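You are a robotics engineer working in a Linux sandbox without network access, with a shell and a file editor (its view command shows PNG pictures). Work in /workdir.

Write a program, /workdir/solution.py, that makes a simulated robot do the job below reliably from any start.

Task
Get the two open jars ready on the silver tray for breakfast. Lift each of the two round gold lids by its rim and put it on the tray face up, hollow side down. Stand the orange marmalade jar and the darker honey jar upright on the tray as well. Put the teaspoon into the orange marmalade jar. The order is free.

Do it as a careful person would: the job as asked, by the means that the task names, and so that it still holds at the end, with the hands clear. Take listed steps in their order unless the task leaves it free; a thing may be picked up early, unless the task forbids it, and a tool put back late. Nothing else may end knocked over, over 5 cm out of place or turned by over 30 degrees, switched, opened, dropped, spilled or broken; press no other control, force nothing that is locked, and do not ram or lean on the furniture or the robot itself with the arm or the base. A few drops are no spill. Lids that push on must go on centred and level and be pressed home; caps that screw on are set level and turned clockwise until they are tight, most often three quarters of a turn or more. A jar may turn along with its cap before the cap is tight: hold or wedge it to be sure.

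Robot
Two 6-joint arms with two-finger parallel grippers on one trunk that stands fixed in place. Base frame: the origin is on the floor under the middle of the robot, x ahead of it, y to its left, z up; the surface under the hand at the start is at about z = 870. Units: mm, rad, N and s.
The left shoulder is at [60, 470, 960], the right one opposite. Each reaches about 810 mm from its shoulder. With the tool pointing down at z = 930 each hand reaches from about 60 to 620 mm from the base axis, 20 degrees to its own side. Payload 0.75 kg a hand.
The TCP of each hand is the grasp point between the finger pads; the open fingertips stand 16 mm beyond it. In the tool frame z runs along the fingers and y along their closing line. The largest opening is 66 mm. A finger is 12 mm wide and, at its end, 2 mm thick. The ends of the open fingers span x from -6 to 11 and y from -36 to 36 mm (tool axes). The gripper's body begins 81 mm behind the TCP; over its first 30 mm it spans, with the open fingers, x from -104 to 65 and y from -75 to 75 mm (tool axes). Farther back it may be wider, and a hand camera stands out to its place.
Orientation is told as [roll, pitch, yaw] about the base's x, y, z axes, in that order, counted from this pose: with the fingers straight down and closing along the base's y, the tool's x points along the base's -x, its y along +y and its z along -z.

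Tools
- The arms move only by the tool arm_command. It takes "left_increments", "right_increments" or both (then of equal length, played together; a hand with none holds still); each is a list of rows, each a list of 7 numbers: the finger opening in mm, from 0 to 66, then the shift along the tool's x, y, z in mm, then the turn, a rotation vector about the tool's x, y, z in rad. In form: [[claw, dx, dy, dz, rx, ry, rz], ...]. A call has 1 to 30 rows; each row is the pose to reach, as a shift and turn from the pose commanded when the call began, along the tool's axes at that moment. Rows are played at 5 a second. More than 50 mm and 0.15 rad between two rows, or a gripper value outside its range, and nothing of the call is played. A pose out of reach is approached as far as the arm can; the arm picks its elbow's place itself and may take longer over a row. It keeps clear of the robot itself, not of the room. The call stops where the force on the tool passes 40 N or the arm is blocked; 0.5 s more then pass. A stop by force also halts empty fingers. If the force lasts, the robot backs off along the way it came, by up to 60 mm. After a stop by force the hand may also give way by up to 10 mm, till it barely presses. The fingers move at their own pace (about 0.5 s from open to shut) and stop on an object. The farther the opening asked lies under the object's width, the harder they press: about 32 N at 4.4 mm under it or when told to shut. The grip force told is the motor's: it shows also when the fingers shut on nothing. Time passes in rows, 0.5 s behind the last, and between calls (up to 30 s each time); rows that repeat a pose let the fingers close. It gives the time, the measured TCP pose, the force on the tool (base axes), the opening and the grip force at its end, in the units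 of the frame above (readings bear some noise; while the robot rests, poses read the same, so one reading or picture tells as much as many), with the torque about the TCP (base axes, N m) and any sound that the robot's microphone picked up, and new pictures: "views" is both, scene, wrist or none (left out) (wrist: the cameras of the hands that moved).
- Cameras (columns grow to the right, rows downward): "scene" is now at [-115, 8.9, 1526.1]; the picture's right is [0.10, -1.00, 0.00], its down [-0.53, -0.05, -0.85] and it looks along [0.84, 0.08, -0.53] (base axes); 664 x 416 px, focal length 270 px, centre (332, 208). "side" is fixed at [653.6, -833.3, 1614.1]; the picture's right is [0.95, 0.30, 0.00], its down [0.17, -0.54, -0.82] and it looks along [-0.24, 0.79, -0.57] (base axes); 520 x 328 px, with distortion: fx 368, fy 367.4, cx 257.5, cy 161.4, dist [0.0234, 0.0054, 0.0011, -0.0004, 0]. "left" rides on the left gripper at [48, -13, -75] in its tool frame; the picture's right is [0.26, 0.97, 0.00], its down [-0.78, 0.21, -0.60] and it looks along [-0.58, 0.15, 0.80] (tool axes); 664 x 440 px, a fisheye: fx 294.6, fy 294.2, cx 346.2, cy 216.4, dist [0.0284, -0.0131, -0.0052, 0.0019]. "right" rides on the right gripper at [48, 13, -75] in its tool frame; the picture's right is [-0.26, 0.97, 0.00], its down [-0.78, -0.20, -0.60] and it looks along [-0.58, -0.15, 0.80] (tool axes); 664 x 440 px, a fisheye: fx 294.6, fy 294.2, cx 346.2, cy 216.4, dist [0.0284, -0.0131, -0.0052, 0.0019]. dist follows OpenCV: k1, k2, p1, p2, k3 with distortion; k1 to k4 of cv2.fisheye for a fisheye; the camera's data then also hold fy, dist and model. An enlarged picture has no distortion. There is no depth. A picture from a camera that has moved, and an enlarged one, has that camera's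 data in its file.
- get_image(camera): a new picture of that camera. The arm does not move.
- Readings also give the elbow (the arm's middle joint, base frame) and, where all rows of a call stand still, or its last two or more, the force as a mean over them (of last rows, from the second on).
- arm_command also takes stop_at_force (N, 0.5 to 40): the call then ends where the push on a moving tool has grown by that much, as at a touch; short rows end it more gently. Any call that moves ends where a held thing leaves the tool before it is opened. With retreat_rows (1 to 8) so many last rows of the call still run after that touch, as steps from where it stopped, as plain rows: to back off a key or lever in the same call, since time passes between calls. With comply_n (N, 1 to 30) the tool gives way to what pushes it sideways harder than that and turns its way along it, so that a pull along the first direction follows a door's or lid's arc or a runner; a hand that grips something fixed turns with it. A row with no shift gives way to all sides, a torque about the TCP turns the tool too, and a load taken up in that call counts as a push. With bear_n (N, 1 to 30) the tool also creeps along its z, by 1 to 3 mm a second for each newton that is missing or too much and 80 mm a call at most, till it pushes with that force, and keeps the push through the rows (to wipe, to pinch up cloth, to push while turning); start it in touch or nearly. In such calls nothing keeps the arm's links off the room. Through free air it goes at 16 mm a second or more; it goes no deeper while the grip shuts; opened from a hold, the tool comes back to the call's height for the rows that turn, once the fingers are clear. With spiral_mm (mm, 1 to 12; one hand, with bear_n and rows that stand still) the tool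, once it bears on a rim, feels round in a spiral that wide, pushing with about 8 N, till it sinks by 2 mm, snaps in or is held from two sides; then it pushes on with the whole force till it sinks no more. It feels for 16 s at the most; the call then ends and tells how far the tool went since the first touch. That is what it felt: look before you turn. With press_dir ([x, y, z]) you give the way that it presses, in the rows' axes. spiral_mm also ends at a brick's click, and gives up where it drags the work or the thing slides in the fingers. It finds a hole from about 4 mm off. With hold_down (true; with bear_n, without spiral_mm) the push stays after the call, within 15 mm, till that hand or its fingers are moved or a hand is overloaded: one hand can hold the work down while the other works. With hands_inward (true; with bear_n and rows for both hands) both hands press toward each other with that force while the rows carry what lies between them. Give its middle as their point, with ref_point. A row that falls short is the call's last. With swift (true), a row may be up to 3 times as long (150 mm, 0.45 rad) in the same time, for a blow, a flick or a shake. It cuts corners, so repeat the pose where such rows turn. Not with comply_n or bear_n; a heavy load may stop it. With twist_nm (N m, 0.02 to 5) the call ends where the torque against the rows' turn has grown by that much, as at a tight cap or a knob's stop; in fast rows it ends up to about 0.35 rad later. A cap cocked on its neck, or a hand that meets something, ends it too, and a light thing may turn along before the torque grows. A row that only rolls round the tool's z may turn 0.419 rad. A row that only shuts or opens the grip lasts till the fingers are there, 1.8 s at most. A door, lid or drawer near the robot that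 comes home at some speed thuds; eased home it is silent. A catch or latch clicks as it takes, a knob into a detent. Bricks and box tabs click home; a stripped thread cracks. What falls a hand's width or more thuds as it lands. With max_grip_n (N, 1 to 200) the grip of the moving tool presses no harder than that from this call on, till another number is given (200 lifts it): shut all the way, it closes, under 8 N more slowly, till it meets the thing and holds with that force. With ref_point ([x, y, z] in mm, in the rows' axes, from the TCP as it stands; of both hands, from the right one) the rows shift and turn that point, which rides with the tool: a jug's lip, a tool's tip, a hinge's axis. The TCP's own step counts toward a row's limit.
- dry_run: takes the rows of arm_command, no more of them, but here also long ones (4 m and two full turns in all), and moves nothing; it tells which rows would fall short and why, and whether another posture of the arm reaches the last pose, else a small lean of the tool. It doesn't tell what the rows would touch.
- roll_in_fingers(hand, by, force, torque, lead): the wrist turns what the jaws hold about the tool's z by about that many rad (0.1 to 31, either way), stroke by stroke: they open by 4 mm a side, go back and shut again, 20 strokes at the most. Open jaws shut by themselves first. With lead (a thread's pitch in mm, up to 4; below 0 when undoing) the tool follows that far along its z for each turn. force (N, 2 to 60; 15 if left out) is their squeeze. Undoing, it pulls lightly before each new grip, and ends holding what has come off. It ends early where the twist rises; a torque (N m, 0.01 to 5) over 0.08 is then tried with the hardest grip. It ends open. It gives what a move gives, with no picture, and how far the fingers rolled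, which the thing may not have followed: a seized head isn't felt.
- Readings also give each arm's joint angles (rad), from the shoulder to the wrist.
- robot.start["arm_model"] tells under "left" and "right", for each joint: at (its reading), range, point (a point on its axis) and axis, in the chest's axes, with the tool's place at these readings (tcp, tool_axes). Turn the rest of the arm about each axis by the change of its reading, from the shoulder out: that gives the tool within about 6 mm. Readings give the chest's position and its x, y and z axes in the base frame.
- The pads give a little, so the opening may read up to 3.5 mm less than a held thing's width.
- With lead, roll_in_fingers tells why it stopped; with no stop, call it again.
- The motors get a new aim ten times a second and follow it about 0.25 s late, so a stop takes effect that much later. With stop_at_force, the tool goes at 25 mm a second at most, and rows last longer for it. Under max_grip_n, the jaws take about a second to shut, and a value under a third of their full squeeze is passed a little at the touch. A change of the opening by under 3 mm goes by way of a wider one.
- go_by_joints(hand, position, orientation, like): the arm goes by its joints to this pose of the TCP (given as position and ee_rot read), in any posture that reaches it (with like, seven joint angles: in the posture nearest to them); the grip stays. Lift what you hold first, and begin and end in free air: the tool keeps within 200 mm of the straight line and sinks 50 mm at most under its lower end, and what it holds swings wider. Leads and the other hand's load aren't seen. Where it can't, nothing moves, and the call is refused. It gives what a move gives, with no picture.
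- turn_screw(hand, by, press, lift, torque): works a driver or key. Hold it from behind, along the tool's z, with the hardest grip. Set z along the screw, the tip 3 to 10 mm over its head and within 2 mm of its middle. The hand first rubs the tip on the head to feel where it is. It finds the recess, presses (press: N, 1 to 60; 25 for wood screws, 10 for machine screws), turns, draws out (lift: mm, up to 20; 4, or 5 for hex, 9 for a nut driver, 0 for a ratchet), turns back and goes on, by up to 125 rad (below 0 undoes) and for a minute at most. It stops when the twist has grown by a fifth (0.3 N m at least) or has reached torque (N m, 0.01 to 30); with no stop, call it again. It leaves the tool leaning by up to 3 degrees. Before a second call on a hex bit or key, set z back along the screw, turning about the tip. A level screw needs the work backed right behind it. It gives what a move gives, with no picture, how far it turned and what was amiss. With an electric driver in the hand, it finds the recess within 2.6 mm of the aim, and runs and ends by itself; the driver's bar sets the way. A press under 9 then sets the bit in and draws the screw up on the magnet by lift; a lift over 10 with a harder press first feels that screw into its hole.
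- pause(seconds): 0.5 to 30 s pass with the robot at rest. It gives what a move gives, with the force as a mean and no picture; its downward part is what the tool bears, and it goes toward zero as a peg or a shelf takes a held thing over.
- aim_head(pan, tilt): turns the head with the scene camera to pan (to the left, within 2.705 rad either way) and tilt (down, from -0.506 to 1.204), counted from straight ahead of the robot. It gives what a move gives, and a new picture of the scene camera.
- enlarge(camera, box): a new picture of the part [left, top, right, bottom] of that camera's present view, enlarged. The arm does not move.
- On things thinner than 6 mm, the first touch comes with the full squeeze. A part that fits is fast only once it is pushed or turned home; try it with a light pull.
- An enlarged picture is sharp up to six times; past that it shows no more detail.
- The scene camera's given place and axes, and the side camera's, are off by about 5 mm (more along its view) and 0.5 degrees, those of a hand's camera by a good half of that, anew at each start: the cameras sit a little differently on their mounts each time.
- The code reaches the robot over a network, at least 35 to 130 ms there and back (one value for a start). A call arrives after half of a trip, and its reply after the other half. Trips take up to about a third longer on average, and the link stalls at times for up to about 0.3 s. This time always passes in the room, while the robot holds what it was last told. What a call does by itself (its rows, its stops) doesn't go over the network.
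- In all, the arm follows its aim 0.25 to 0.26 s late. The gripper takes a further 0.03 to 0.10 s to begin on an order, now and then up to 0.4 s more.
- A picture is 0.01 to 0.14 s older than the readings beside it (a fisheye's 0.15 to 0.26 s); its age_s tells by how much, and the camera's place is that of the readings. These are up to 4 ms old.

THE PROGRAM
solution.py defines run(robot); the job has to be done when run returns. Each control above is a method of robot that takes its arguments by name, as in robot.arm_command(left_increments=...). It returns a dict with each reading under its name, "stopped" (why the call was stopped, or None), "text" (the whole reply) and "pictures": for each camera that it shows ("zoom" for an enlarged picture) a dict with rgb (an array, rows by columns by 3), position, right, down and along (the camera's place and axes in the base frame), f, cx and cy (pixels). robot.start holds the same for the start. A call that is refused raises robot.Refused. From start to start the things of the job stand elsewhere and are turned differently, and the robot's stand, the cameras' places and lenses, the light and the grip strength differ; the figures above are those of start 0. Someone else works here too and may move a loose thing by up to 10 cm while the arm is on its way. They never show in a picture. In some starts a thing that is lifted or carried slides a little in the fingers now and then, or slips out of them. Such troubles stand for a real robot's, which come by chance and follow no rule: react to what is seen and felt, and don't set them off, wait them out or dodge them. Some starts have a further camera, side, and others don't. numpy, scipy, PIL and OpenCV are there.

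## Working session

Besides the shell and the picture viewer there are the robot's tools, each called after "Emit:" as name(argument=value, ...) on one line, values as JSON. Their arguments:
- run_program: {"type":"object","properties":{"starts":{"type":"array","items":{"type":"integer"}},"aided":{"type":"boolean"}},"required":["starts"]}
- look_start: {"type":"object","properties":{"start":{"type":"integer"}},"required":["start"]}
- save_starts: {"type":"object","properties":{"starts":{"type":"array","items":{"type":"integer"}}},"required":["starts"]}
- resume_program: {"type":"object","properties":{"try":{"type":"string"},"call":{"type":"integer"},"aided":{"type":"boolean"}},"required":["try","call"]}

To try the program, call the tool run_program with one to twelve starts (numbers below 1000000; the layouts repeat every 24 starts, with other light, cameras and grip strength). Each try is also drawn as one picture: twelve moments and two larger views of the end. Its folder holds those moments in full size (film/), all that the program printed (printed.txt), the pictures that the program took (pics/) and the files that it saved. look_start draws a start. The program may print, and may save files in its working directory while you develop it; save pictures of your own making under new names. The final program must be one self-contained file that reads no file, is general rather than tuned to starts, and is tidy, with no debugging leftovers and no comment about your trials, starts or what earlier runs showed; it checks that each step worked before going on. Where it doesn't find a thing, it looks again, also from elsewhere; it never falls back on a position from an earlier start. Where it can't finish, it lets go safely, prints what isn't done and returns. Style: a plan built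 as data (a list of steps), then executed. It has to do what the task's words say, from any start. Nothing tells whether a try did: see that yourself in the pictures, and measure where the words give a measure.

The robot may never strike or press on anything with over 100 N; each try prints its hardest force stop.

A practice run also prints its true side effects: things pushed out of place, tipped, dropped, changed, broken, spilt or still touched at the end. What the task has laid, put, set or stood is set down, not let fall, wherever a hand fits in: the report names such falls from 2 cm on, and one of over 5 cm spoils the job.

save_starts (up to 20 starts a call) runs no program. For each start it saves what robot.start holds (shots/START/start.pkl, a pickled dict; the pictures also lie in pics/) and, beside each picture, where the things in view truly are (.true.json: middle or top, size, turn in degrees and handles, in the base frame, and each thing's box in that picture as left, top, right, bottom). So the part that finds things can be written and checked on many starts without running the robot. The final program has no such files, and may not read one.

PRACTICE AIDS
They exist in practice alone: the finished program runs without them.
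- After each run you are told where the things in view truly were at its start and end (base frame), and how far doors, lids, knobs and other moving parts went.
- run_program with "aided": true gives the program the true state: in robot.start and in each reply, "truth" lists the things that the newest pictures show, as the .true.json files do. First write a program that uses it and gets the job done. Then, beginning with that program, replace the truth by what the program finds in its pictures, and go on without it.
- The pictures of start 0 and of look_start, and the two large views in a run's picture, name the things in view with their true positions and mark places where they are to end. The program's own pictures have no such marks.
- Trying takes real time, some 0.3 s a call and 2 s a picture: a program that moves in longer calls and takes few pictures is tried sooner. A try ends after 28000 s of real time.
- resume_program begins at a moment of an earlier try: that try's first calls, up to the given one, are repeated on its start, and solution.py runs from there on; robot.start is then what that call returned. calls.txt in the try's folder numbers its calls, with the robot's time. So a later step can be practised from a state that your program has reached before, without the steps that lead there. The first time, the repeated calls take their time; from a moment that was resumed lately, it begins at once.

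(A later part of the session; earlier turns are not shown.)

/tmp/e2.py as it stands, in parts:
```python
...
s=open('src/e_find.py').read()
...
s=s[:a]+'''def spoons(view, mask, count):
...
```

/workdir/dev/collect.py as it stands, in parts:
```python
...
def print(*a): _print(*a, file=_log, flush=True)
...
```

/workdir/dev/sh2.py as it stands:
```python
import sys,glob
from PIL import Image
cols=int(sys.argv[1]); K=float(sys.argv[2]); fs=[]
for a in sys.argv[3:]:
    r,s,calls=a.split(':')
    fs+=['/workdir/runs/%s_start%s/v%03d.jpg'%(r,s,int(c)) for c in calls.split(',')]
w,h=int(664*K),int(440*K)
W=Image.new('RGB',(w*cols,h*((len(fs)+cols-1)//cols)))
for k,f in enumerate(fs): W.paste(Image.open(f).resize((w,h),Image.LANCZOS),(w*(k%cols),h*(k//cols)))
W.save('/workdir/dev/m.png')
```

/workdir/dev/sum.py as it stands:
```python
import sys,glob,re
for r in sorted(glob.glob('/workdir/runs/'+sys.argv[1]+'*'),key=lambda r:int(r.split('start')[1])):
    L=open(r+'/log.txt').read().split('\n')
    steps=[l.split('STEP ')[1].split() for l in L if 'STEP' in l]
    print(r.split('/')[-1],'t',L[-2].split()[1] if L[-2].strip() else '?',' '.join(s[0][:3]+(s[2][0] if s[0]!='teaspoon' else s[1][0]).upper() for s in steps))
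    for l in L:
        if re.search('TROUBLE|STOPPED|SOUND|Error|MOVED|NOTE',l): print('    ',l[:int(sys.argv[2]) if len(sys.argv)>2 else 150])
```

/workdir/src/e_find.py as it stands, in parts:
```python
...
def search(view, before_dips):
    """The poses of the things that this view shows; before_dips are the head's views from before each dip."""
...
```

```bash
cd /workdir && grep -E 'STEP|TROUBLE|SCENE|gripped err|drawn err|lifted err|carried err' runs/053_start123/log.txt | cut -c1-260 | head -50; cat dev/log.py | head -120
```

```text
  7     9 STEP first lid right 25 0.0 0 [ 496.7 -379.3  870. ]
 21    51   gripped err [-0.5 -0.   1.1] deg [-0.2  0.3  0.3] w 57.8 F [ 3.1 -0.7  0.2] q [-0.2, 0.12, 2.1, 0.0, 0.51, -0.13]
 23    55   lifted err [-0.9  0.4 -0.4] deg [-0.1  0.3  0.1] w 57.8 F [ 4.3 -0.1 -6.4] q [-0.2, 0.05, 2.05, 0.0, 0.63, -0.13]
 24    59   carried err [-1.2  0.3 -0.2] deg [-0.2  0.1 -0. ] w 57.8 F [-15.3  -0.5  -2.2] q [0.18, 0.18, 1.87, 0.01, 0.67, -0.13]
 40    81 STEP second lid right 25 0.0 0 [ 513.8 -183.6  870. ]
 52   100   gripped err [0.1 1.  0.8] deg [ 0.3  0.1 -0.1] w 59.3 F [-0.7 -0.6 -0.2] q [0.81, 0.64, 1.26, -0.0, 0.83, -0.16]
 54   104   lifted err [-0.8  0.  -0.8] deg [-0.1  0.4  0.1] w 59.3 F [-1.3  0.3 -9.4] q [0.81, 0.6, 1.21, 0.0, 0.93, -0.17]
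 55   108   carried err [ 0.6 -0.1 -0.1] deg [-0.3 -0.2  0.1] w 59.3 F [20.7 -0.9 -0.8] q [0.55, 0.43, 1.5, 0.01, 0.8, -0.17]
 71   131 STEP honey jar right 75 0.0 0 [ 594.2 -408.9  870. ]
 87   154   gripped err [-0.7 -0.1  0.3] deg [-0.3 -0.3  0. ] w 53.2 F [6.4 0.9 0.2] q [-0.09, 0.65, 1.47, 0.0, -0.31, -0.03]
 89   158   lifted err [ 0.6 -0.   0. ] deg [-0.3 -0.1 -0.1] w 53.2 F [-12.9   1.2 -10.8] q [-0.09, 0.65, 1.31, 0.0, -0.15, -0.03]
104   185 TROUBLE the right arm was stopped: stopped in row 5 (right hand): the force on the tool passed its limit at 40 N (the readings are from after the stop); the commanded pose is now the measured one
109   193 STEP first lid right 25 0.0 0 [ 496.7 -379.3  870. ]
121   236   gripped err [0.1 1.1 1.3] deg [ 0.1 -0.   0.1] w 58.0 F [-0.7  0.8 -0.1] q [0.17, 0.24, 1.91, -0.0, 0.56, -0.14]
123   240   lifted err [-0.6  0.5 -0.9] deg [0.3 0.2 0.1] w 58.0 F [-0.5  0.8 -9.1] q [0.17, 0.19, 1.85, -0.0, 0.67, -0.13]
124   241   carried err [ 1.   0.3 -0.3] deg [ 0.3  0.1 -0.1] w 58.0 F [16.9 -0.6 -1.4] q [0.2, 0.17, 1.88, -0.0, 0.67, -0.13]
141   264 STEP honey jar right 65 0.0 0 [ 594.2 -408.9  870. ]
157   287   gripped err [-0.1 -1.6  0.5] deg [-0.1  0.1 -0.2] w 54.2 F [4.1 1.  0.6] q [-0.13, 0.61, 1.42, 0.0, -0.07, -0.05]
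159   291   lifted err [-0.   1.1 -0.8] deg [ 0.  -0.1  0.2] w 53.1 F [-12.4   2.1 -11.7] q [-0.13, 0.61, 1.28, -0.01, 0.07, -0.06]
175   320 TROUBLE the right arm was stopped: stopped in row 6 (right hand): the force on the tool passed its limit at 40 N (the readings are from after the stop); the commanded pose is now the measured one
176   324 TROUBLE the right arm fell short of its goal
177   326 TROUBLE the right arm fell short of its goal
178   327 TROUBLE the right arm fell short of its goal
182   336 STEP honey jar right 65 0.0 0 [ 594.2 -408.9  870. ]
198   386   gripped err [-0.3 -0.5  2.3] deg [ 0.3 -0.5 -0.2] w 53.2 F [12.9  1.4  0.7] q [-0.09, 0.61, 1.43, 0.0, -0.08, -0.04]
200   390   lifted err [ 0.3 -1.6 -0.6] deg [-0.1 -0.   0. ] w 53.2 F [-12.8   0.9 -11. ] q [-0.09, 0.61, 1.28, -0.0, 0.08, -0.05]
216   419 TROUBLE the right arm was stopped: stopped in row 5 (right hand): the force on the tool passed its limit at 40 N (the readings are from after the stop); the commanded pose is now the measured one
221   427 STEP honey jar right 45 0.0 30 [ 594.2 -408.9  870. ]
233   474   gripped err [-0.2  0.   2.2] deg [ 0.2 -0.1  0.1] w 53.5 F [ 3.8  0.  -0.3] q [-0.11, 0.65, 1.13, -0.0, 0.53, -0.07]
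234   478   drawn err [1.  0.6 0.4] deg [ 0.1 -0.4  0.1] w 53.2 F [27.4  0.1 -2.4] q [-0.11, 0.54, 1.32, -0.0, 0.44, -0.07]
236   482   lifted err [-25.    0.8   0.7] deg [-0.  -0.   0.4] w 53.2 F [-13.    0.4 -12.5] q [-0.11, 0.55, 1.17, -0.0, 0.59, -0.07]
237   486   carried err [ 1.3 -0.4 -1.1] deg [ 0.2 -0.1 -0.2] w 53.2 F [23.1  0.5 -5.2] q [0.11, 0.29, 1.59, 0.0, 0.43, -0.07]
254   511 STEP first lid right 25 0.0 0 [ 496.3 -379.1  870. ]
266   546   gripped err [0.5 1.  1.5] deg [ 0.1 -0.4  0.1] w 58.0 F [ 0.4  2.2 -0.3] q [0.19, 0.24, 1.92, -0.0, 0.55, -0.14]
268   550   lifted err [-0.6  0.5 -1.3] deg [0.  0.3 0.2] w 58.0 F [-0.8 -0.7 -9.4] q [0.19, 0.18, 1.87, -0.0, 0.67, -0.14]
269   551   carried err [0.9 0.4 0.3] deg [ 0.  -0.1  0.4] w 58.0 F [17.   0.6 -1. ] q [0.2, 0.17, 1.88, -0.0, 0.67, -0.14]
286   573 STEP second lid right 25 0.0 0 [ 514.3 -183.5  870. ]
296   590   gripped err [-0.3  0.2  0.1] deg [-0.1  0.2 -0.2] w 59.2 F [4.8 0.  0.5] q [0.55, 0.48, 1.53, 0.0, 0.72, -0.15]
298   594   lifted err [-1.2 -0.2 -1.3] deg [-0.   0.3 -0.2] w 59.2 F [-0.8 -0.6 -8.4] q [0.55, 0.43, 1.48, 0.0, 0.82, -0.15]
299   595   carried err [0.6 0.  0.6] deg [-0.1  0.1 -0.1] w 59.2 F [22.2 -0.2 -1.2] q [0.55, 0.42, 1.49, 0.0, 0.82, -0.15]
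316   619 STEP marmalade jar left 65 0.0 0 [525. -40. 870.]
326   638   gripped err [-1.6 -1.  -0. ] deg [ 0.1 -0.2 -0. ] w 55.0 F [ 6.1  2.1 -0.3] q [-0.62, 0.62, 1.36, -0.0, -0.02, 0.04]
328   642   lifted err [-0.3 -5.7 -0.9] deg [-0.1 -0.1 -0.5] w 55.0 F [-12.5  -0.2 -11. ] q [-0.63, 0.62, 1.22, -0.0, 0.12, 0.04]
329   646   carried err [-0.  -2.7 -1.9] deg [ 0.2 -0.3 -0.3] w 55.0 F [11.6  0.6 -5.3] q [-0.84, 0.62, 1.23, -0.0, 0.11, 0.04]
345   669 STEP marmalade jar right 55 0.0 0 [ 582.8 -254.9  870. ]
357   690   gripped err [-0.1  0.4  1.5] deg [ 0.4 -0.2 -0.1] w 54.9 F [ 7.3 -1.8  0. ] q [0.77, 0.45, 1.55, -0.0, 0.17, -0.06]
359   694   lifted err [ 0.2  0.6 -0.1] deg [ 0.  -0.1  0.1] w 54.7 F [-12.4  -0.6 -12. ] q [0.77, 0.45, 1.4, -0.0, 0.32, -0.07]
360   699   carried err [ 1.4 -0.7  0.7] deg [ 0.2 -0.5 -0. ] w 54.7 F [23.1  1.1 -7.6] q [0.4, 0.3, 1.65, -0.0, 0.22, -0.07]
376   723 STEP teaspoon right 0 0.0 0.0 -51
395   763   spoon gripped err [ 1.4 -0.8 12.8] deg [-0.3 -0.6 -0.6] w 7.6 F [ 3.1 -0.1  0.6] q [0.56, -0.08, 2.3, 0.01, 0.92, -0.56]


# ---------------------------------------------------------------- development logging
import pickle, time, traceback
from PIL import Image
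np.set_printoptions(precision=1, suppress=True, linewidth=200)
_log = open('log.txt', 'w')
DEBUG, _STATE, _DATA = [], dict(truth=None, calls=0, t=0, pics=0), []
def say(*a): print('%3d %5.0f' % (_STATE['calls'], _STATE['t']), *a, file=_log, flush=True)
def _draw(v, items, name):
    im = np.clip(v.rgb * 1.2, 0, 255).astype(np.uint8)
    for pts, col in items:
        for u in v.pixels(pts):
            if np.all(np.abs(u) < 5000): cv2.circle(im, (int(u[0] * 16), int(u[1] * 16)), 10, col, -1, cv2.LINE_AA, 4)
    cv2.putText(im, '%d %s' % (_STATE['calls'], name), (8, 22), 0, .7, (255, 255, 0), 2)
    Image.fromarray(im).save('v%03d.jpg' % _STATE['calls'], quality=88)
def _truth(name, near):
    key = {'first lid': 'lid', 'second lid': 'lid', 'marmalade jar': 'orange marmalade jar', 'tray': 'baking tray'}.get(name, name)
    c = [t for t in _STATE['truth'] or [] if t['name'] == key]
    return min(c, key=lambda t: apart(np.array(t['centre']), near)) if c else None
def _tell(name, near):
    t = _truth(name, near)
    return 'true %s foot %s tilt %s yaw %s' % (t['centre'][:2], t['foot_top_z'], t['tilt'], t['yaw']) if t else ''
def LOG(what, *a):
    if what == 'sight':
        name, view, found, cover, hand, expected = a
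        say(' sight', name, 'sup %.2f vis %.2f cov %.2f' % (found.support, found.visible, cover), 'at', found.pose.at, 'moved', found.pose.at - expected.at,
            'tilt', np.degrees(found.pose.axes[:2, 2] @ about_z(bearing(hand.hand, found.pose.at))[:2, :2]), 'mount %.2f' % hand.mount_support, _tell(name, found.pose.at))
        if KINDS[name].glass: pickle.dump(dict(name=name, rgb=cv2.imencode('.png', view.rgb.astype(np.uint8))[1], cam=(view.focal, view.middle, view.dist), view=(view.pose.at, view.pose.axes), tool=(hand.pose.at, hand.pose.axes), expected=(expected.at, expected.axes), found=(found.pose.at, found.pose.axes), support=found.support), open('s%03d.pkl' % _STATE['calls'], 'wb'))
        _draw(view, [(KINDS[name].shape.outline(found.pose, view.pose.at)[0], (0, 255, 0))], name)
    elif what == 'spoon':
        view, pose, score, hand, expected = a
        say(' spoon', '%.2f' % score, pose.at, 'moved', pose.at - expected.at, 'yaw %.1f' % np.degrees(heading(pose.axes[:, 0])), _tell(SPOON, pose.at))
        _draw(view, [(pose.place(SPOON_PATTERN[0][SPOON_PATTERN[1] < 0]), (0, 255, 0))], 'spoon')
    elif what == 'pair':
        empty, view, hand, held, score = a
        pickle.dump(dict(a=empty.rgb.astype(np.uint8), b=view.rgb.astype(np.uint8), cam=(view.focal, view.middle, view.dist), pa=(empty.pose.at, empty.pose.axes), pb=(view.pose.at, view.pose.axes), tool=(hand.pose.at, hand.pose.axes), hand=hand.hand, truth=dict(_STATE.get('all', {}))), open('p%03d.pkl' % _STATE['calls'], 'wb'))
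        _draw(view, [(hand.pose.times(held).place(SPOON_PATTERN[0][SPOON_PATTERN[1] < 0]), (0, 255, 0))], 'pair'); say('  pair %.2f tilt %.0f' % (score, np.degrees(np.arcsin(-hand.pose.times(held).axes[2, 0]))), held.place(_STATE['step'].pinch * AHEAD), _tell(SPOON, hand.pose.at))
    elif what == 'below':
        view, surface, share, area = a
        say('  below %.2f area %d' % (share, area)); _draw(view, [(surface, (0, 255, 0))], 'below %.2f' % share)
    elif what == 'at':
        tag, hand, goal = a
        if 'gripped' in tag: _STATE['gripped'] = True
        say(' ', tag, 'err', (hand.pose.at - goal.at) @ about_z(bearing(hand.hand, goal.at)), 'deg', np.degrees(turn_of(hand.pose.axes @ goal.axes.T) @ about_z(bearing(hand.hand, goal.at))),
            'w %.1f' % hand.width, 'F', np.array(_STATE['reply'][hand.hand + '_contact_force']) @ about_z(bearing(hand.hand, goal.at)), 'q', hand.joints.round(2).tolist())
    elif what == 'look':
        hand, tag = a
        if LOOKS or tag == 'spoon left': _draw(hand.look(), [], tag)
        name = _STATE['step'].name
        say('  look', tag, _tell(name, hand.pose.at))
    elif what == 'scene':
        sc = a[0]; out = []
        for n, p in sc.items():
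            t = _truth(n, p.at); out.append('%s %s%s' % (n[:3], p.at[:2].round(), '%s' % (p.at - t['centre'])[:2].round() if t else ''))
        say('scene', *out, *DEBUG); DEBUG.clear()
    elif what == 'step':
        s = _STATE['step'] = a[0]; _STATE['gripped'] = False
        say('STEP', s.name, s.hand, round(np.degrees(s.pitch)), s.skew, s.draw, s.spot if s.spot is not None else s.pinch)
    else:
        say(what, *a)
def _note_truth(truth):
    _STATE['truth'] = truth; T = _STATE.setdefault('all', {})
    for t in truth:
        if 'size' not in t: continue
        n = t['name']
        if n == 'lid': n = 'lid%d' % (t['size'][0] > 60.5)
        mine = _STATE.get('step') and {'first lid': 'lid', 'second lid': 'lid', MARMALADE_JAR: 'orange marmalade jar'}.get(_STATE['step'].name, _STATE['step'].name) == t['name'] and _STATE.get('gripped')
        if n in T and not mine and (np.linalg.norm(np.subtract(T[n]['centre'], t['centre'])) > 4 or abs(T[n]['tilt'] - t['tilt']) > 4):
            say('MOVED', n, T[n]['centre'], '->', t['centre'], 'yaw', T[n]['yaw'], '->', t['yaw'], 'tilt', t['tilt'])
        T[n] = t
class _Spy:
    def __init__(self, robot): self._robot, self.start, self.Refused = robot, robot.start, robot.Refused
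    def __getattr__(self, name):
        def call(**k):
            r = getattr(self._robot, name)(**k)
            _STATE['reply'] = r; _STATE['calls'] += 1; _STATE['t'] = r.get('t', _STATE['t'])
            if r.get('truth'): _note_truth(r['truth'])
            if r.get('stopped'): say('STOPPED', r['stopped'])
            for line in r['text'].split('\n'):
                if 'sound' in line or 'heard' in line: say('SOUND', line)
            return r
        return call
_play = Arm.play
_joints = open('joints.txt', 'w')
def _logged_play(self, aims, **options):
    try: _play(self, aims, **options)
    finally:
        f = lambda v: ' '.join('%5d' % round(x * 1000) for x in v)
        print(_STATE['calls'], self.hand[0], 'n%2d' % len(aims), 'q', f(self.joints), '| lag', f(self.joints - joints_for(self.hand, aims[-1])), '| z %.1f' % self.pose.at[2], 'F', np.array(_STATE['reply'][self.hand + '_contact_force']) @ about_z(self.joints[0]), file=_joints, flush=True)
Arm.play = _logged_play
_head_view = head_view
def head_view(robot, pan):
    view = _head_view(robot, pan)
    Image.fromarray(view.rgb.astype(np.uint8)).save('h%03d.png' % _STATE['calls'])
    pickle.dump(dict(at=view.pose.at, axes=view.pose.axes, f=view.focal, c=view.middle, truth=dict(_STATE.get('all', {}))), open('h%03d.pkl' % _STATE['calls'], 'wb'))
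    return view
_run = run
LOOKS = False
def run(robot):
    if robot.start.get('truth'): _note_truth(robot.start['truth'])
    spy = _Spy(robot)
    if 'left' not in robot.start.get('pictures', {}):
        spy.start = {**robot.start, 'pictures': {h: robot.get_image(camera=h)['pictures'][h] for h in HANDS}}
        _init = Arm.__init__
        def init(self, *a):
            _init(self, *a); self.aim = resting(self.hand, 0.5)
        Arm.__init__ = init
    try: _run(spy)
    except Exception: say(traceback.format_exc()); print(traceback.format_exc()[-300:])
```

```bash
cd /workdir && python dev/sum.py 053 170; python dev/sh2.py 2 0.9 053:119:110 053:122:113 053:119:191 053:125:185 2>&1 | tail -2; ls runs/053_start119 | head -80 | tr '\n' ' '
```

```text
053_start119 t 446 firR honR secL marL marL teaL teaL
     110   204 TROUBLE the left hand does not see the marmalade jar where it was
     160   302 MOVED teaspoon [338.0, 113.0, 877.0] -> [410.0, 138.0, 877.0] yaw -152.0 -> -150.0 tilt 0
     173   318 MOVED teaspoon [413.0, 139.0, 877.0] -> [406.0, 139.0, 878.0] yaw -150.0 -> -147.0 tilt 1
     191   355 TROUBLE the marmalade jar is not under the teaspoon
     227   426 MOVED orange marmalade jar [551.0, -57.0, 925.0] -> [555.0, -58.0, 925.0] yaw 57.0 -> 56.0 tilt 0
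053_start122 t 413 secL firR honR marL marL teaR teaR
     113   214 TROUBLE the left hand does not see the marmalade jar where it was
     165   318 MOVED teaspoon [316.0, 86.0, 877.0] -> [313.0, -5.0, 877.0] yaw 72.0 -> 71.0 tilt 18
     169   324 TROUBLE the right hand does not see the teaspoon where it was
053_start123 t 803 firR secR honR firR honR honR honR firR secR marL marR teaR
      90   160 STOPPED stopped in row 5 (right hand): the force on the tool passed its limit at 40 N (the readings are from after the stop); the commanded pose is now the meas
     104   185 TROUBLE the right arm was stopped: stopped in row 5 (right hand): the force on the tool passed its limit at 40 N (the readings are from after the stop); the com
     160   292 STOPPED stopped in row 6 (right hand): the force on the tool passed its limit at 40 N (the readings are from after the stop); the commanded pose is now the meas
     175   320 TROUBLE the right arm was stopped: stopped in row 6 (right hand): the force on the tool passed its limit at 40 N (the readings are from after the stop); the com
     176   324 TROUBLE the right arm fell short of its goal
     177   326 TROUBLE the right arm fell short of its goal
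     178   327 TROUBLE the right arm fell short of its goal
     201   392 STOPPED stopped in row 5 (right hand): the force on the tool passed its limit at 40 N (the readings are from after the stop); the commanded pose is now the meas
     216   419 TROUBLE the right arm was stopped: stopped in row 5 (right hand): the force on the tool passed its limit at 40 N (the readings are from after the stop); the com
053_start124 t 354 honR secL marL firR teaL teaL
     145   262 MOVED teaspoon [340.0, 93.0, 877.0] -> [377.0, 164.0, 877.0] yaw -159.0 -> -161.0 tilt 13
     149   267 TROUBLE the left hand does not see the teaspoon where it was
053_start125 t 358 honR secL firR marL teaR teaR
     141   265 MOVED teaspoon [327.0, -49.0, 877.0] -> [336.0, 29.0, 877.0] yaw 44.0 -> 53.0 tilt 12
     145   270 TROUBLE the right hand does not see the teaspoon where it was
     185   347 STOPPED stopped in row 6 (right hand): the arm was blocked; the commanded pose is now the measured one
     185   347 TROUBLE the right arm was stopped: stopped in row 6 (right hand): the arm was blocked; the commanded pose is now the measured one
053_start126 t 376 firR honR marL secL secR teaL
053_start127 t 332 firR marL secL honR teaL
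053_start128 t 379 secL firL marL honR honL teaL
053_start129 t 310 firR honR marL secL teaL
053_start130 t 302 secR firL marL honR teaL
053_start131 t 339 firR secL honR marL marL teaL
     107   198 STOPPED stopped in row 7 (left hand): the held thing left the tool; the commanded pose is now the measured one
     111   206 TROUBLE the left arm was stopped: stopped in row 7 (left hand): the held thing left the tool; the commanded pose is now the measured one
053_start132 t 314 honR firR secR marR teaR
    fp = builtins.open(filename, "rb")
FileNotFoundError: [Errno 2] No such file or directory: '/workdir/runs/053_start119/v110.jpg'
calls.txt film film.png h007.pkl h007.png h038.pkl h038.png h070.pkl h070.png h098.pkl h098.png h115.pkl h115.png h148.pkl h148.png h197.pkl h197.png h237.pkl h237.png joints.txt log.txt p223.pkl pics printed.txt s041.pkl s043.pkl s045.pkl s047.pkl s101.pkl s103.pkl s105.pkl s107.pkl s118.pkl s120.pkl s122.pkl s124.pkl s126.pkl s151.pkl s153.pkl s200.pkl s202.pkl solution.py v010.jpg v012.jpg v014.jpg v016.jpg v041.jpg v043.jpg v045.jpg v047.jpg v073.jpg v075.jpg v077.jpg v101.jpg v103.jpg v105.jpg v107.jpg v118.jpg v120.jpg v122.jpg v124.jpg v126.jpg v151.jpg v153.jpg v159.jpg v161.jpg v179.jpg v191.jpg v200.jpg v202.jpg v208.jpg v210.jpg v223.jpg v225.jpg v231.jpg 
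```

```bash
cd /workdir && for s in 119 122; do grep -n -B14 'does not see the marmalade' runs/053_start$s/log.txt | cut -c1-250; ls runs/053_start$s | grep -E '^v1[01]' | tr '\n' ' '; echo; done
```

```text
37- 80   151   gripped err [-0.1  0.6  0.5] deg [ 0.2 -0.1 -0. ] w 60.3 F [ 1.8  1.3 -0.1] q [-0.67, 0.3, 1.89, -0.0, 0.29, 0.05]
38- 82   155   lifted err [-0.5  0.8  0.5] deg [ 0.2 -0.1 -0.1] w 60.3 F [ 3.6 -0.6 -8.3] q [-0.67, 0.24, 1.84, -0.0, 0.4, 0.05]
39- 82   155   look lifted true [470.0, 150.0] foot [906.0, 921.0] tilt 0 yaw -180.0
40- 83   160   carried err [-1.  -0.1  0.4] deg [-0.1 -0.   0.1] w 60.3 F [-10.5  -0.8   2.6] q [-0.93, 0.81, 0.88, 0.0, 0.8, 0.05]
41- 83   160   look carried true [472.0, -75.0] foot [905.0, 919.0] tilt 0 yaw 166.0
42- 88   166   touch [  0.1  -4.6  -9.6 -10.9 -11.1]
43- 89   167   down err [ 2.7 -0.2  3. ] deg [ 0.1 -1.1 -0.1] w 60.3 F [11.2  0.3  0.9] q [-0.93, 0.83, 0.94, -0.0, 0.69, 0.05]
44- 89   167   look down true [474.0, -77.0] foot [876.0, 890.0] tilt 0 yaw 166.0
45- 98   182 scene cup [859. -57.] mar [705. 177.][-1.  7.] sec [481. -76.][7. 2.] tea [339. 117.][1. 4.] tra [ 586. -124.][0. 1.] hon [ 617. -154.][9. 2.] fir [ 507. -153.][8. 1.] 0.95 /0.66/1.0 0.95 /0.84/1.0 0.51 /0.73/1.0 0.97 /1.00/1.0 0.96 /1.0
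46- 98   182 STEP marmalade jar left 75 0.0 0 [554.4 -55.6 870. ]
47-101   191  sight marmalade jar sup 0.81 vis 0.82 cov 0.95 at [708.8 166.8 882.4] moved [ 3.9 -9.8 12.4] tilt [-2.8 -2. ] mount 1.00 true [706.0, 170.0] foot [870.0, 973.0] tilt 0 yaw 79.0
48-103   193  sight marmalade jar sup 0.86 vis 0.90 cov 0.96 at [711.7 167.3 883.7] moved [2.9 0.5 1.4] tilt [-3.6 -2.3] mount 1.00 true [706.0, 170.0] foot [870.0, 973.0] tilt 0 yaw 79.0
49-105   195  sight marmalade jar sup 0.94 vis 0.72 cov 0.92 at [711.7 169.4 881.4] moved [-0.   2.  -2.3] tilt [-3.6 -2.4] mount 1.00 true [706.0, 170.0] foot [870.0, 973.0] tilt 0 yaw 79.0
50-107   198  sight marmalade jar sup 0.39 vis 0.38 cov 2.53 at [711.7 171.6 883.2] moved [0.1 2.3 1.8] tilt [-3.8 -2.3] mount 1.00 true [706.0, 170.0] foot [870.0, 973.0] tilt 0 yaw 79.0
51:110   204 TROUBLE the left hand does not see the marmalade jar where it was
v101.jpg v103.jpg v105.jpg v107.jpg v118.jpg 
38- 81   158   lifted err [ 0.7 -0.8 -0.9] deg [-0.  0. -0.] w 53.5 F [ -9.1   0.1 -11.9] q [-0.01, 0.41, 1.51, -0.0, 0.25, -0.0]
39- 81   158   look lifted true [684.0, -479.0] foot [905.0, 1003.0] tilt 1 yaw -41.0
40- 83   166   carried err [0.7 0.3 1.3] deg [-0.  -0.2 -0.2] w 53.5 F [-22.1  -0.6  -7.2] q [0.45, 0.55, 1.27, 0.0, 0.35, 0.0]
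41- 83   166   look carried true [661.0, -179.0] foot [908.0, 1005.0] tilt 0 yaw -15.0
42- 89   174   touch [ 2.  -1.7 -5.4 -8.2 -9.5 -9.5]
43- 90   176   down err [-11.8  -0.9   2.5] deg [-0.  -1.8 -0.1] w 53.4 F [ 2.3 -0.9 -0.1] q [0.45, 0.55, 1.42, 0.0, 0.17, 0.0]
44- 90   176   look down true [652.0, -184.0] foot [874.0, 970.0] tilt 0 yaw -15.0
45- 99   190 scene cup [853. -40.] fir [ 559. -159.][7. 6.] tea [318.  92.][2. 6.] hon [ 658. -178.][6. 6.] mar [725. 240.][ 1. 10.] sec [489. -80.][6. 7.] tra [ 596. -134.][0. 7.] 0.96 /0.63/1.0 0.58 /0.76/1.0 0.45 /0.72/1.0 0.95 /1.00/1.0 0.95 /1.0
46- 99   190 STEP marmalade jar left 75 0.0 0 [571.7 -64.6 870. ]
47-102   199  sight marmalade jar sup 0.87 vis 0.87 cov 0.58 at [718.  234.  857.4] moved [ -6.9  -5.9 -12.6] tilt [1.8 2.1] mount 0.97 true [724.0, 230.0] foot [870.0, 973.0] tilt 0 yaw -118.0
48-104   201  sight marmalade jar sup 0.78 vis 1.00 cov 0.57 at [718.9 234.3 857.1] moved [ 0.9  0.4 -0.2] tilt [1.3 2. ] mount 0.97 true [724.0, 230.0] foot [870.0, 973.0] tilt 0 yaw -118.0
49-106   204  sight marmalade jar sup 0.83 vis 0.73 cov 0.55 at [721.3 233.7 859.4] moved [ 2.4 -0.6  2.3] tilt [1.3 2. ] mount 0.97 true [724.0, 230.0] foot [870.0, 973.0] tilt 0 yaw -118.0
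50-108   206  sight marmalade jar sup 0.53 vis 0.39 cov 1.74 at [714.5 232.6 856.4] moved [-6.8 -1.1 -3. ] tilt [1.8 2.4] mount 0.97 true [724.0, 230.0] foot [870.0, 973.0] tilt 0 yaw -118.0
51-110   208  sight marmalade jar sup 0.32 vis 0.41 cov 0.94 at [714.8 231.1 855.6] moved [ 0.3 -1.6 -0.8] tilt [2.  2.6] mount 0.97 true [724.0, 230.0] foot [870.0, 973.0] tilt 0 yaw -118.0
52:113   214 TROUBLE the left hand does not see the marmalade jar where it was
v102.jpg v104.jpg v106.jpg v108.jpg v110.jpg 
```

```bash
cd /workdir && python dev/sh2.py 3 0.7 053:119:103,105,107 053:122:106,108,110
```

```text
(no output)
```

View /workdir/dev/m.png

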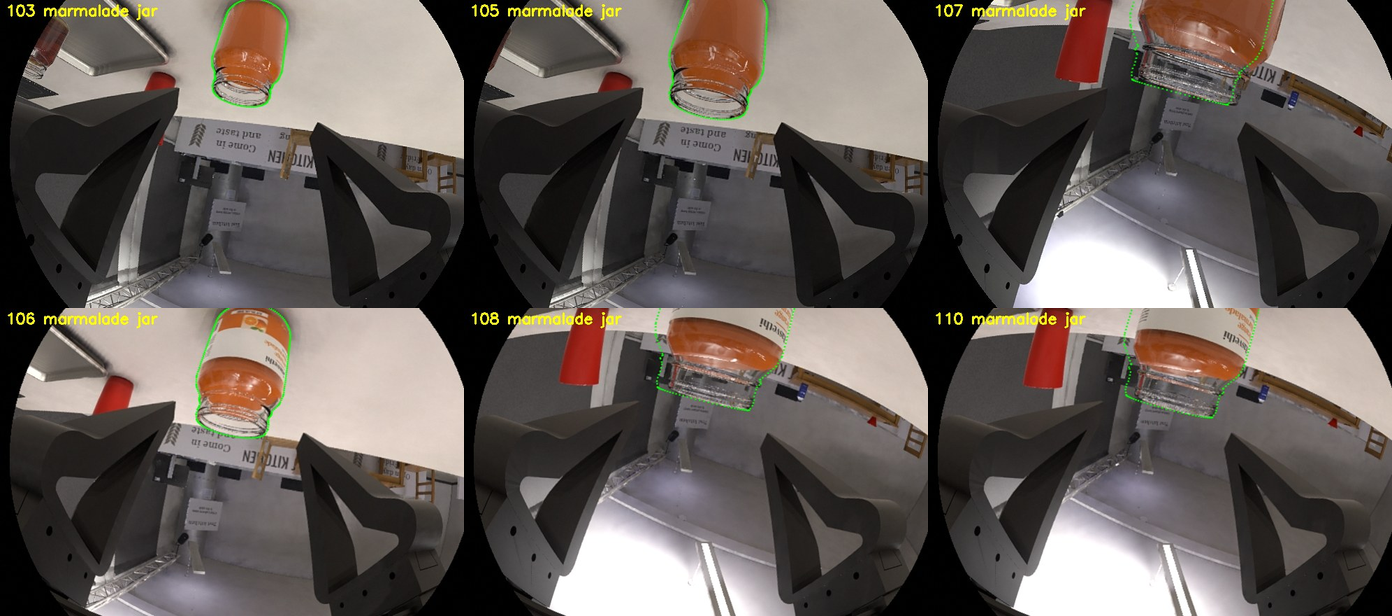

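```bash
cd /workdir && cat > dev/pitchstat.py <<'E'
import glob,re,os,collections,numpy as np
S=collections.defaultdict(list)
for r in sorted(glob.glob('/workdir/runs/04[4-9]_start*')+glob.glob('/workdir/runs/0[5-9]*_start*')):
    if not os.path.exists(r+'/log.txt'): continue
    T=open(r+'/log.txt').read().split('STEP ')[1:]
    for t in T:
        h=t.split('\n')[0].split()
        if h[1]!='jar': continue
        t=t.split(' scene ')[0]
        si=re.findall(r'sup ([\d.]+) vis ([\d.]+).*?moved \[(.*?)\]',t)
        tr=re.findall(r'TROUBLE (.*)',t)
        k='ok' if not tr else 'see' if 'does not see' in tr[0] else 'slip' if ('left the tool' in tr[0] or 'is not in' in tr[0]) else 'stop'
        S[int(h[3])].append((k,float(si[-1][0]) if si else 0,float(si[-1][1]) if si else 0,np.array(si[-1][2].split(),float) if si else np.zeros(3),r[14:],float(h[5])))
for p in sorted(S):
    v=S[p]; m=np.array([x[3] for x in v])
    print(p,len(v),dict(collections.Counter(x[0] for x in v)),'sup p10/50',np.percentile([x[1] for x in v],[10,50]).round(2),'vis',np.median([x[2] for x in v]),'moved mean',m.mean(0).round(1),'sd',m.std(0).round(1),'draws',sum(x[5]>0 for x in v))
E
python dev/pitchstat.py
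```

```text
45 56 {'ok': 55, 'slip': 1} sup p10/50 [0.72 0.84] vis 0.68 moved mean [0.6 0.  0.2] sd [0.7 0.6 0.5] draws 1
55 43 {'ok': 38, 'slip': 2, 'see': 3} sup p10/50 [0.67 0.79] vis 0.46 moved mean [-0.9  0.6 -0.7] sd [6.1 1.5 2.2] draws 9
65 50 {'ok': 31, 'slip': 4, 'see': 13, 'stop': 2} sup p10/50 [0.21 0.85] vis 0.26 moved mean [-0.9  3.1 -2. ] sd [5.8 7.2 4.5] draws 18
75 66 {'ok': 39, 'slip': 2, 'see': 24, 'stop': 1} sup p10/50 [0.2  0.58] vis 0.41 moved mean [-1.   3.6 -2.2] sd [5.4 8.5 5.4] draws 17
```

```bash
cd /workdir && cat > dev/pitch2.py <<'E'
import glob,re,os,collections,numpy as np
for r in sorted(glob.glob('/workdir/runs/04[89]_start*')+glob.glob('/workdir/runs/0[5-9]*_start*')):
    if not os.path.exists(r+'/log.txt'): continue
    T=open(r+'/log.txt').read().split('STEP ')[1:]
    for t in T:
        h=t.split('\n')[0].split()
        if h[1]!='jar' or int(h[3])<60: continue
        t=t.split(' scene ')[0]
        si=re.findall(r'(\d+) +\d+  sight .*?sup ([\d.]+) vis ([\d.]+).*?moved \[(.*?)\]',t)
        tr=re.findall(r'TROUBLE (.*)',t)
        g=re.search(r'gripped err .*? w ([\d.]+)',t)
        print(r[14:].replace('_start',':'),h[0][:3],h[2][0],h[3],h[5],'|',' '.join('%s/%s'%(s[1][1:],s[2][1:4]) for s in si[-3:]),'call',si[-1][0] if si else '', 'mv',' '.join(si[-1][3].split()) if si else '','|',g[1] if g else '',tr[0][8:36] if tr else '')
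E
python dev/pitch2.py
```

```text
048:73 mar l 65 0 | .81/.00 .75/.72 .85/.25 call 63 mv 2.3 -0. 0.1 | 54.6  arm was stopped: stopped in
048:73 mar l 65 30 | .20/.00 call 138 mv 5.6 3.7 -9. |   hand does not see the marma
048:73 mar l 75 30 | .20/.00 call 149 mv 5.4 4.5 -7.9 |   hand does not see the marma
048:73 mar l 65 30 | .20/.00 call 160 mv 6.3 4.4 -8.5 |   hand does not see the marma
048:73 mar l 75 30 | .20/.00 call 171 mv 5.3 4.3 -7.5 |   hand does not see the marma
048:73 mar l 65 30 | .21/.00 call 182 mv 5. 4.3 -8.1 |   hand does not see the marma
048:73 mar l 75 30 | .22/.00 call 193 mv 5.4 4.2 -8.6 |   hand does not see the marma
048:73 mar l 75 0 | .18/.00 call 204 mv 7.9 4.8 -1.4 |   hand does not see the marma
048:73 mar l 75 0 | .22/.00 call 215 mv 11.1 3.3 -5.8 |   hand does not see the marma
048:73 mar l 75 0 | .18/.00 call 226 mv 8.5 4.3 -2.3 |   hand does not see the marma
048:73 mar l 65 30 | .21/.00 call 237 mv 5.9 4.3 -8.7 |   hand does not see the marma
048:73 mar l 75 30 | .23/.00 call 248 mv 5.3 4.8 -7.6 |   hand does not see the marma
048:73 mar l 75 0 | .19/.00 call 259 mv 11.1 3.6 -5.2 |   hand does not see the marma
048:73 mar l 65 0 | .20/.00 call 270 mv 10.5 3.7 -5. |   hand does not see the marma
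048:76 mar l 65 0 | .84/.76 .63/.26 .76/.25 call 103 mv -0. -0.1 0.6 | 54.0 
048:84 mar r 75 60 | .85/.76 .64/.40 .72/.41 call 108 mv -0.5 -0.1 0.5 | 54.6 
048:85 hon r 75 0 | .84/.00 .76/.88 .75/.41 call 16 mv -2.2 1. 0. | 54.2 
048:86 hon r 75 0 | .90/.90 .79/.41 .75/.41 call 111 mv -0.3 -0.2 0.3 | 54.1 
048:88 hon r 75 30 | .96/.86 .77/.40 .75/.41 call 26 mv -0.8 -0.1 -0.4 | 52.7 
048:88 mar l 65 0 | .80/.23 .87/.24 .81/.24 call 91 mv 0.2 -0.2 -0.3 | 54.4 
048:89 mar l 75 0 | .62/.40 .54/.42 .64/.41 call 107 mv 0. 1.1 -0.5 | 54.8  arm was stopped: stopped in
048:89 mar l 75 0 | .75/.00 .66/.74 .28/.41 call 131 mv -3.2 -7.1 0.5 |   hand does not see the marma
048:89 mar l 65 0 | .68/.23 .67/.25 .66/.24 call 152 mv 0.2 0.7 0.4 | 53.4  arm was stopped: stopped in
048:89 mar l 75 30 | .17/.00 call 170 mv 7.8 13.7 -0.8 |   hand does not see the marma
048:89 mar l 75 60 | .25/.82 call 181 mv -10. 27.3 -15.6 |   hand does not see the marma
048:89 mar l 75 30 | .25/.82 call 192 mv -10.7 27.6 -15.3 |   hand does not see the marma
048:89 mar l 75 90 | .25/.83 call 203 mv -11.8 28.7 -14.5 |   hand does not see the marma
048:89 mar l 75 0 | .26/.82 call 214 mv -12.1 28.7 -14.7 |   hand does not see the marma
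048:89 mar l 75 60 | .27/.82 call 225 mv -10.7 27.3 -15.2 |   hand does not see the marma
048:89 mar l 65 30 | .21/.90 call 236 mv -4.4 20.9 -7.7 |   hand does not see the marma
048:89 mar l 75 90 | .24/.84 call 247 mv -8. 24.9 -16.4 |   hand does not see the marma
048:89 mar l 65 60 | .24/.83 call 258 mv -12.1 28.7 -14.2 |   hand does not see the marma
048:89 mar l 65 90 | .22/.83 call 269 mv -10.1 27.9 -15.5 |   hand does not see the marma
048:89 mar l 65 0 | .22/.83 call 280 mv -10.9 27.4 -15.3 |   hand does not see the marma
048:89 mar l 75 30 | .23/.83 call 291 mv -10.1 26.4 -15.2 |   hand does not see the marma
048:90 hon r 65 0 | .92/.91 .77/.30 .86/.28 call 26 mv -0. -0.4 0.2 | 52.1 
048:91 hon r 75 0 | .94/.00 .92/.85 .81/.40 call 84 mv -4.1 -0.1 0.8 | 53.1 
048:92 hon r 75 0 | .80/.89 .61/.41 .71/.41 call 75 mv -1.4 -0.5 0. | 52.2 
048:93 hon r 65 0 | .79/.00 .72/.85 .64/.28 call 16 mv -1. 2.9 0.5 | 52.0 
050:100 mar l 65 0 | .88/.82 .89/.24 .83/.24 call 71 mv 0.2 0.5 0.6 | 53.8 
050:101 mar l 75 0 | .78/.71 .58/.40 .68/.41 call 105 mv -1.4 0.4 -0.4 | 55.5 
050:102 mar l 65 0 | .83/.91 .78/.72 .94/.24 call 44 mv 0.1 -1.5 0. | 54.8 
050:103 mar l 75 0 | .76/.78 .71/.40 .58/.40 call 49 mv -0.5 0.2 -0.1 | 54.5 
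050:103 hon r 65 90 | .84/.31 .88/.28 .89/.28 call 111 mv 0.1 -0.3 -0.1 | 53.7 
050:94 hon r 65 0 | .78/.87 .80/.33 .85/.29 call 53 mv -0.2 1.4 -0.1 | 54.6 
050:95 mar l 75 0 | .86/.80 .64/.39 .57/.41 call 77 mv -0.5 -0.2 0.1 | 53.0 
050:96 mar l 65 0 | .69/.72 .89/.25 .93/.25 call 87 mv 0.4 -0.7 0.5 | 55.3 
050:96 hon r 75 0 | .78/.85 .62/.41 .68/.42 call 121 mv -0.1 0.3 0.1 | 53.9 
050:98 mar l 65 90 | .88/.71 .89/.25 .94/.25 call 113 mv 0.6 -0.2 0.2 | 54.6 
050:98 hon r 75 0 | .62/.00 .56/.84 .31/.48 call 178 mv -1.5 -1.1 9. |  t hand does not see the hone
050:98 hon r 65 0 | .65/.00 .54/.85 .31/.29 call 195 mv -3.8 4.2 -0.4 |  t hand does not see the hone
050:98 hon r 75 0 | .67/.00 .55/.84 .31/.48 call 212 mv -2.5 -0.1 9.4 |  t hand does not see the hone
050:98 hon r 75 30 | .65/.00 .57/.83 .11/.41 call 229 mv 0.8 -0.4 -2.8 |  t hand does not see the hone
050:98 hon r 75 60 | .56/.83 .53/.87 .17/.40 call 302 mv -0.4 0.4 -3.3 |  t hand does not see the hone
050:98 hon r 65 60 | .49/.89 call 313 mv -23.1 5. -8.6 |  t hand does not see the hone
050:98 hon r 65 30 | .57/.82 .53/.84 .02/.29 call 343 mv -0.3 0.3 -0. |  t hand does not see the hone
050:98 hon r 75 60 | .51/.90 call 354 mv -22.9 5.6 -8.5 |  t hand does not see the hone
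050:98 hon r 65 30 | .53/.90 call 365 mv -23.2 5.2 -8.8 |  t hand does not see the hone
050:99 mar l 65 0 | .79/.74 .89/.24 .91/.25 call 111 mv 0.3 0. 0.4 | 54.8 
051:100 mar l 65 0 | .88/.83 .89/.25 .89/.24 call 78 mv 0.4 0. 1.2 | 53.6 
051:106 hon r 75 0 | .93/.00 .95/.85 .78/.39 call 100 mv -0.4 0.1 0.5 | 53.0 
051:107 mar l 65 0 | .85/.93 .80/.78 .93/.25 call 72 mv 0.9 3.3 0. | 54.7 
051:108 mar r 65 60 | .82/.78 .93/.26 .98/.25 call 18 mv 0.1 0.2 -0. | 54.8 
051:109 hon r 65 0 | .78/.88 .62/.29 .70/.28 call 16 mv -0.3 -0.3 0. | 54.4 
051:110 hon r 75 0 | .95/.88 .68/.41 .72/.41 call 111 mv -0.4 0.3 0.3 | 54.7 
051:112 hon r 75 30 | .84/.88 .81/.40 .81/.41 call 55 mv -0. -1. -0. | 53.2 
051:113 mar l 75 0 | .83/.72 .64/.40 .54/.40 call 103 mv -1. -0.2 1.1 | 54.0 
051:96 mar l 65 0 | .75/.71 .83/.24 .89/.25 call 86 mv 0.5 -0.4 0.6 | 55.9 
051:96 hon r 75 0 | .58/.41 .72/.41 .70/.42 call 119 mv -0.7 -0.1 0.3 | 53.8 
051:98 mar l 65 90 | .95/.26 .91/.25 .87/.24 call 119 mv -0.3 -0.5 0.4 | 54.8 
052:101 mar l 75 0 | .82/.74 .53/.40 .64/.41 call 104 mv -0.6 0.3 -0. | 55.0 
052:114 hon r 75 0 | .89/.90 .75/.41 .68/.40 call 111 mv 0.1 -0.8 -0.5 | 52.4 
052:115 hon r 75 0 | .93/.92 .94/.88 .81/.41 call 80 mv -2.7 -1.5 0.9 | 52.6 
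052:116 hon r 75 0 | .79/.81 .64/.41 .68/.41 call 76 mv -1.6 -0.3 0.5 | 52.8 
052:117 hon r 75 0 | .62/.38 .73/.40 .77/.39 call 47 mv -0.1 0.5 0.3 | 51.8 
052:117 mar l 65 0 | .88/.79 .83/.26 .85/.25 call 107 mv 1.1 0.1 0.5 | 54.7 
052:118 hon r 75 0 | .82/.85 .82/.42 .86/.41 call 82 mv -0.3 -0.4 -0.1 | 52.1 
052:119 mar l 75 0 | .97/.77 .53/.38 .49/.38 call 110 mv 0.3 -1. 1.1 | 53.2 
052:120 mar l 65 0 | .70/.69 .88/.24 .85/.24 call 83 mv 1.9 -1.3 1.5 | 54.4 
052:120 hon r 75 0 | .88/.86 .70/.41 .76/.41 call 114 mv -0.1 -0.2 -0.3 | 53.8 
052:95 mar l 75 0 | .81/.81 .61/.39 .63/.40 call 107 mv -0.9 0.3 -0. | 53.3 
052:99 mar l 65 0 | .80/.76 .92/.24 .89/.24 call 109 mv -0.3 0.4 -0. | 54.6 
053:119 mar l 75 0 | .86/.90 .94/.72 .39/.38 call 107 mv 0.1 2.3 1.8 |   hand does not see the marma
053:119 mar l 75 0 | .95/.77 .48/.38 .53/.39 call 126 mv -2.3 3.2 -0.4 | 53.4 
053:122 mar l 75 0 | .83/.73 .53/.39 .32/.41 call 110 mv 0.3 -1.6 -0.8 |   hand does not see the marma
053:122 mar l 75 0 | .87/.72 .55/.39 .42/.41 call 129 mv 0.2 -0.8 -0.3 | 53.8 
053:123 hon r 75 0 | .46/.41 .67/.42 .69/.42 call 84 mv 0.6 -1.2 -0.1 | 53.2 t arm was stopped: stopped i
053:123 hon r 65 0 | .82/.28 .87/.29 .92/.29 call 154 mv -0.2 -0.5 0.7 | 54.2 t arm was stopped: stopped i
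053:123 hon r 65 0 | .80/.27 .92/.30 .92/.28 call 195 mv 0.3 -1.1 0.8 | 53.2 t arm was stopped: stopped i
053:123 mar l 65 0 | .75/.90 .77/.79 .89/.24 call 323 mv 0. -3.2 0.6 | 55.0 
053:124 mar l 75 0 | .41/.41 .47/.40 .59/.40 call 80 mv -0.7 1.3 -0.3 | 54.1 
053:125 mar l 75 0 | .82/.74 .57/.39 .56/.39 call 104 mv 0.2 -0.3 0. | 54.9 
053:127 mar l 75 0 | .54/.39 .61/.40 .51/.38 call 47 mv -5.9 0. -0.5 | 54.4 
053:127 hon r 65 90 | .64/.35 .88/.27 .71/.31 call 109 mv 0.6 0.7 0.6 | 54.2 
053:130 hon r 75 0 | .94/.00 .93/.85 .71/.38 call 101 mv -1. -0.3 0. | 53.2 
053:131 mar l 65 0 | .85/.00 .80/.74 .89/.25 call 103 mv 0.8 3.1 -0.1 | 55.0  arm was stopped: stopped in
053:131 mar l 75 0 | .81/.78 .52/.40 .51/.41 call 125 mv 1.7 0.7 0.9 | 54.4 
053:132 mar r 65 60 | .86/.75 .93/.25 .93/.25 call 109 mv 1. 0. 0.6 | 54.4 
```

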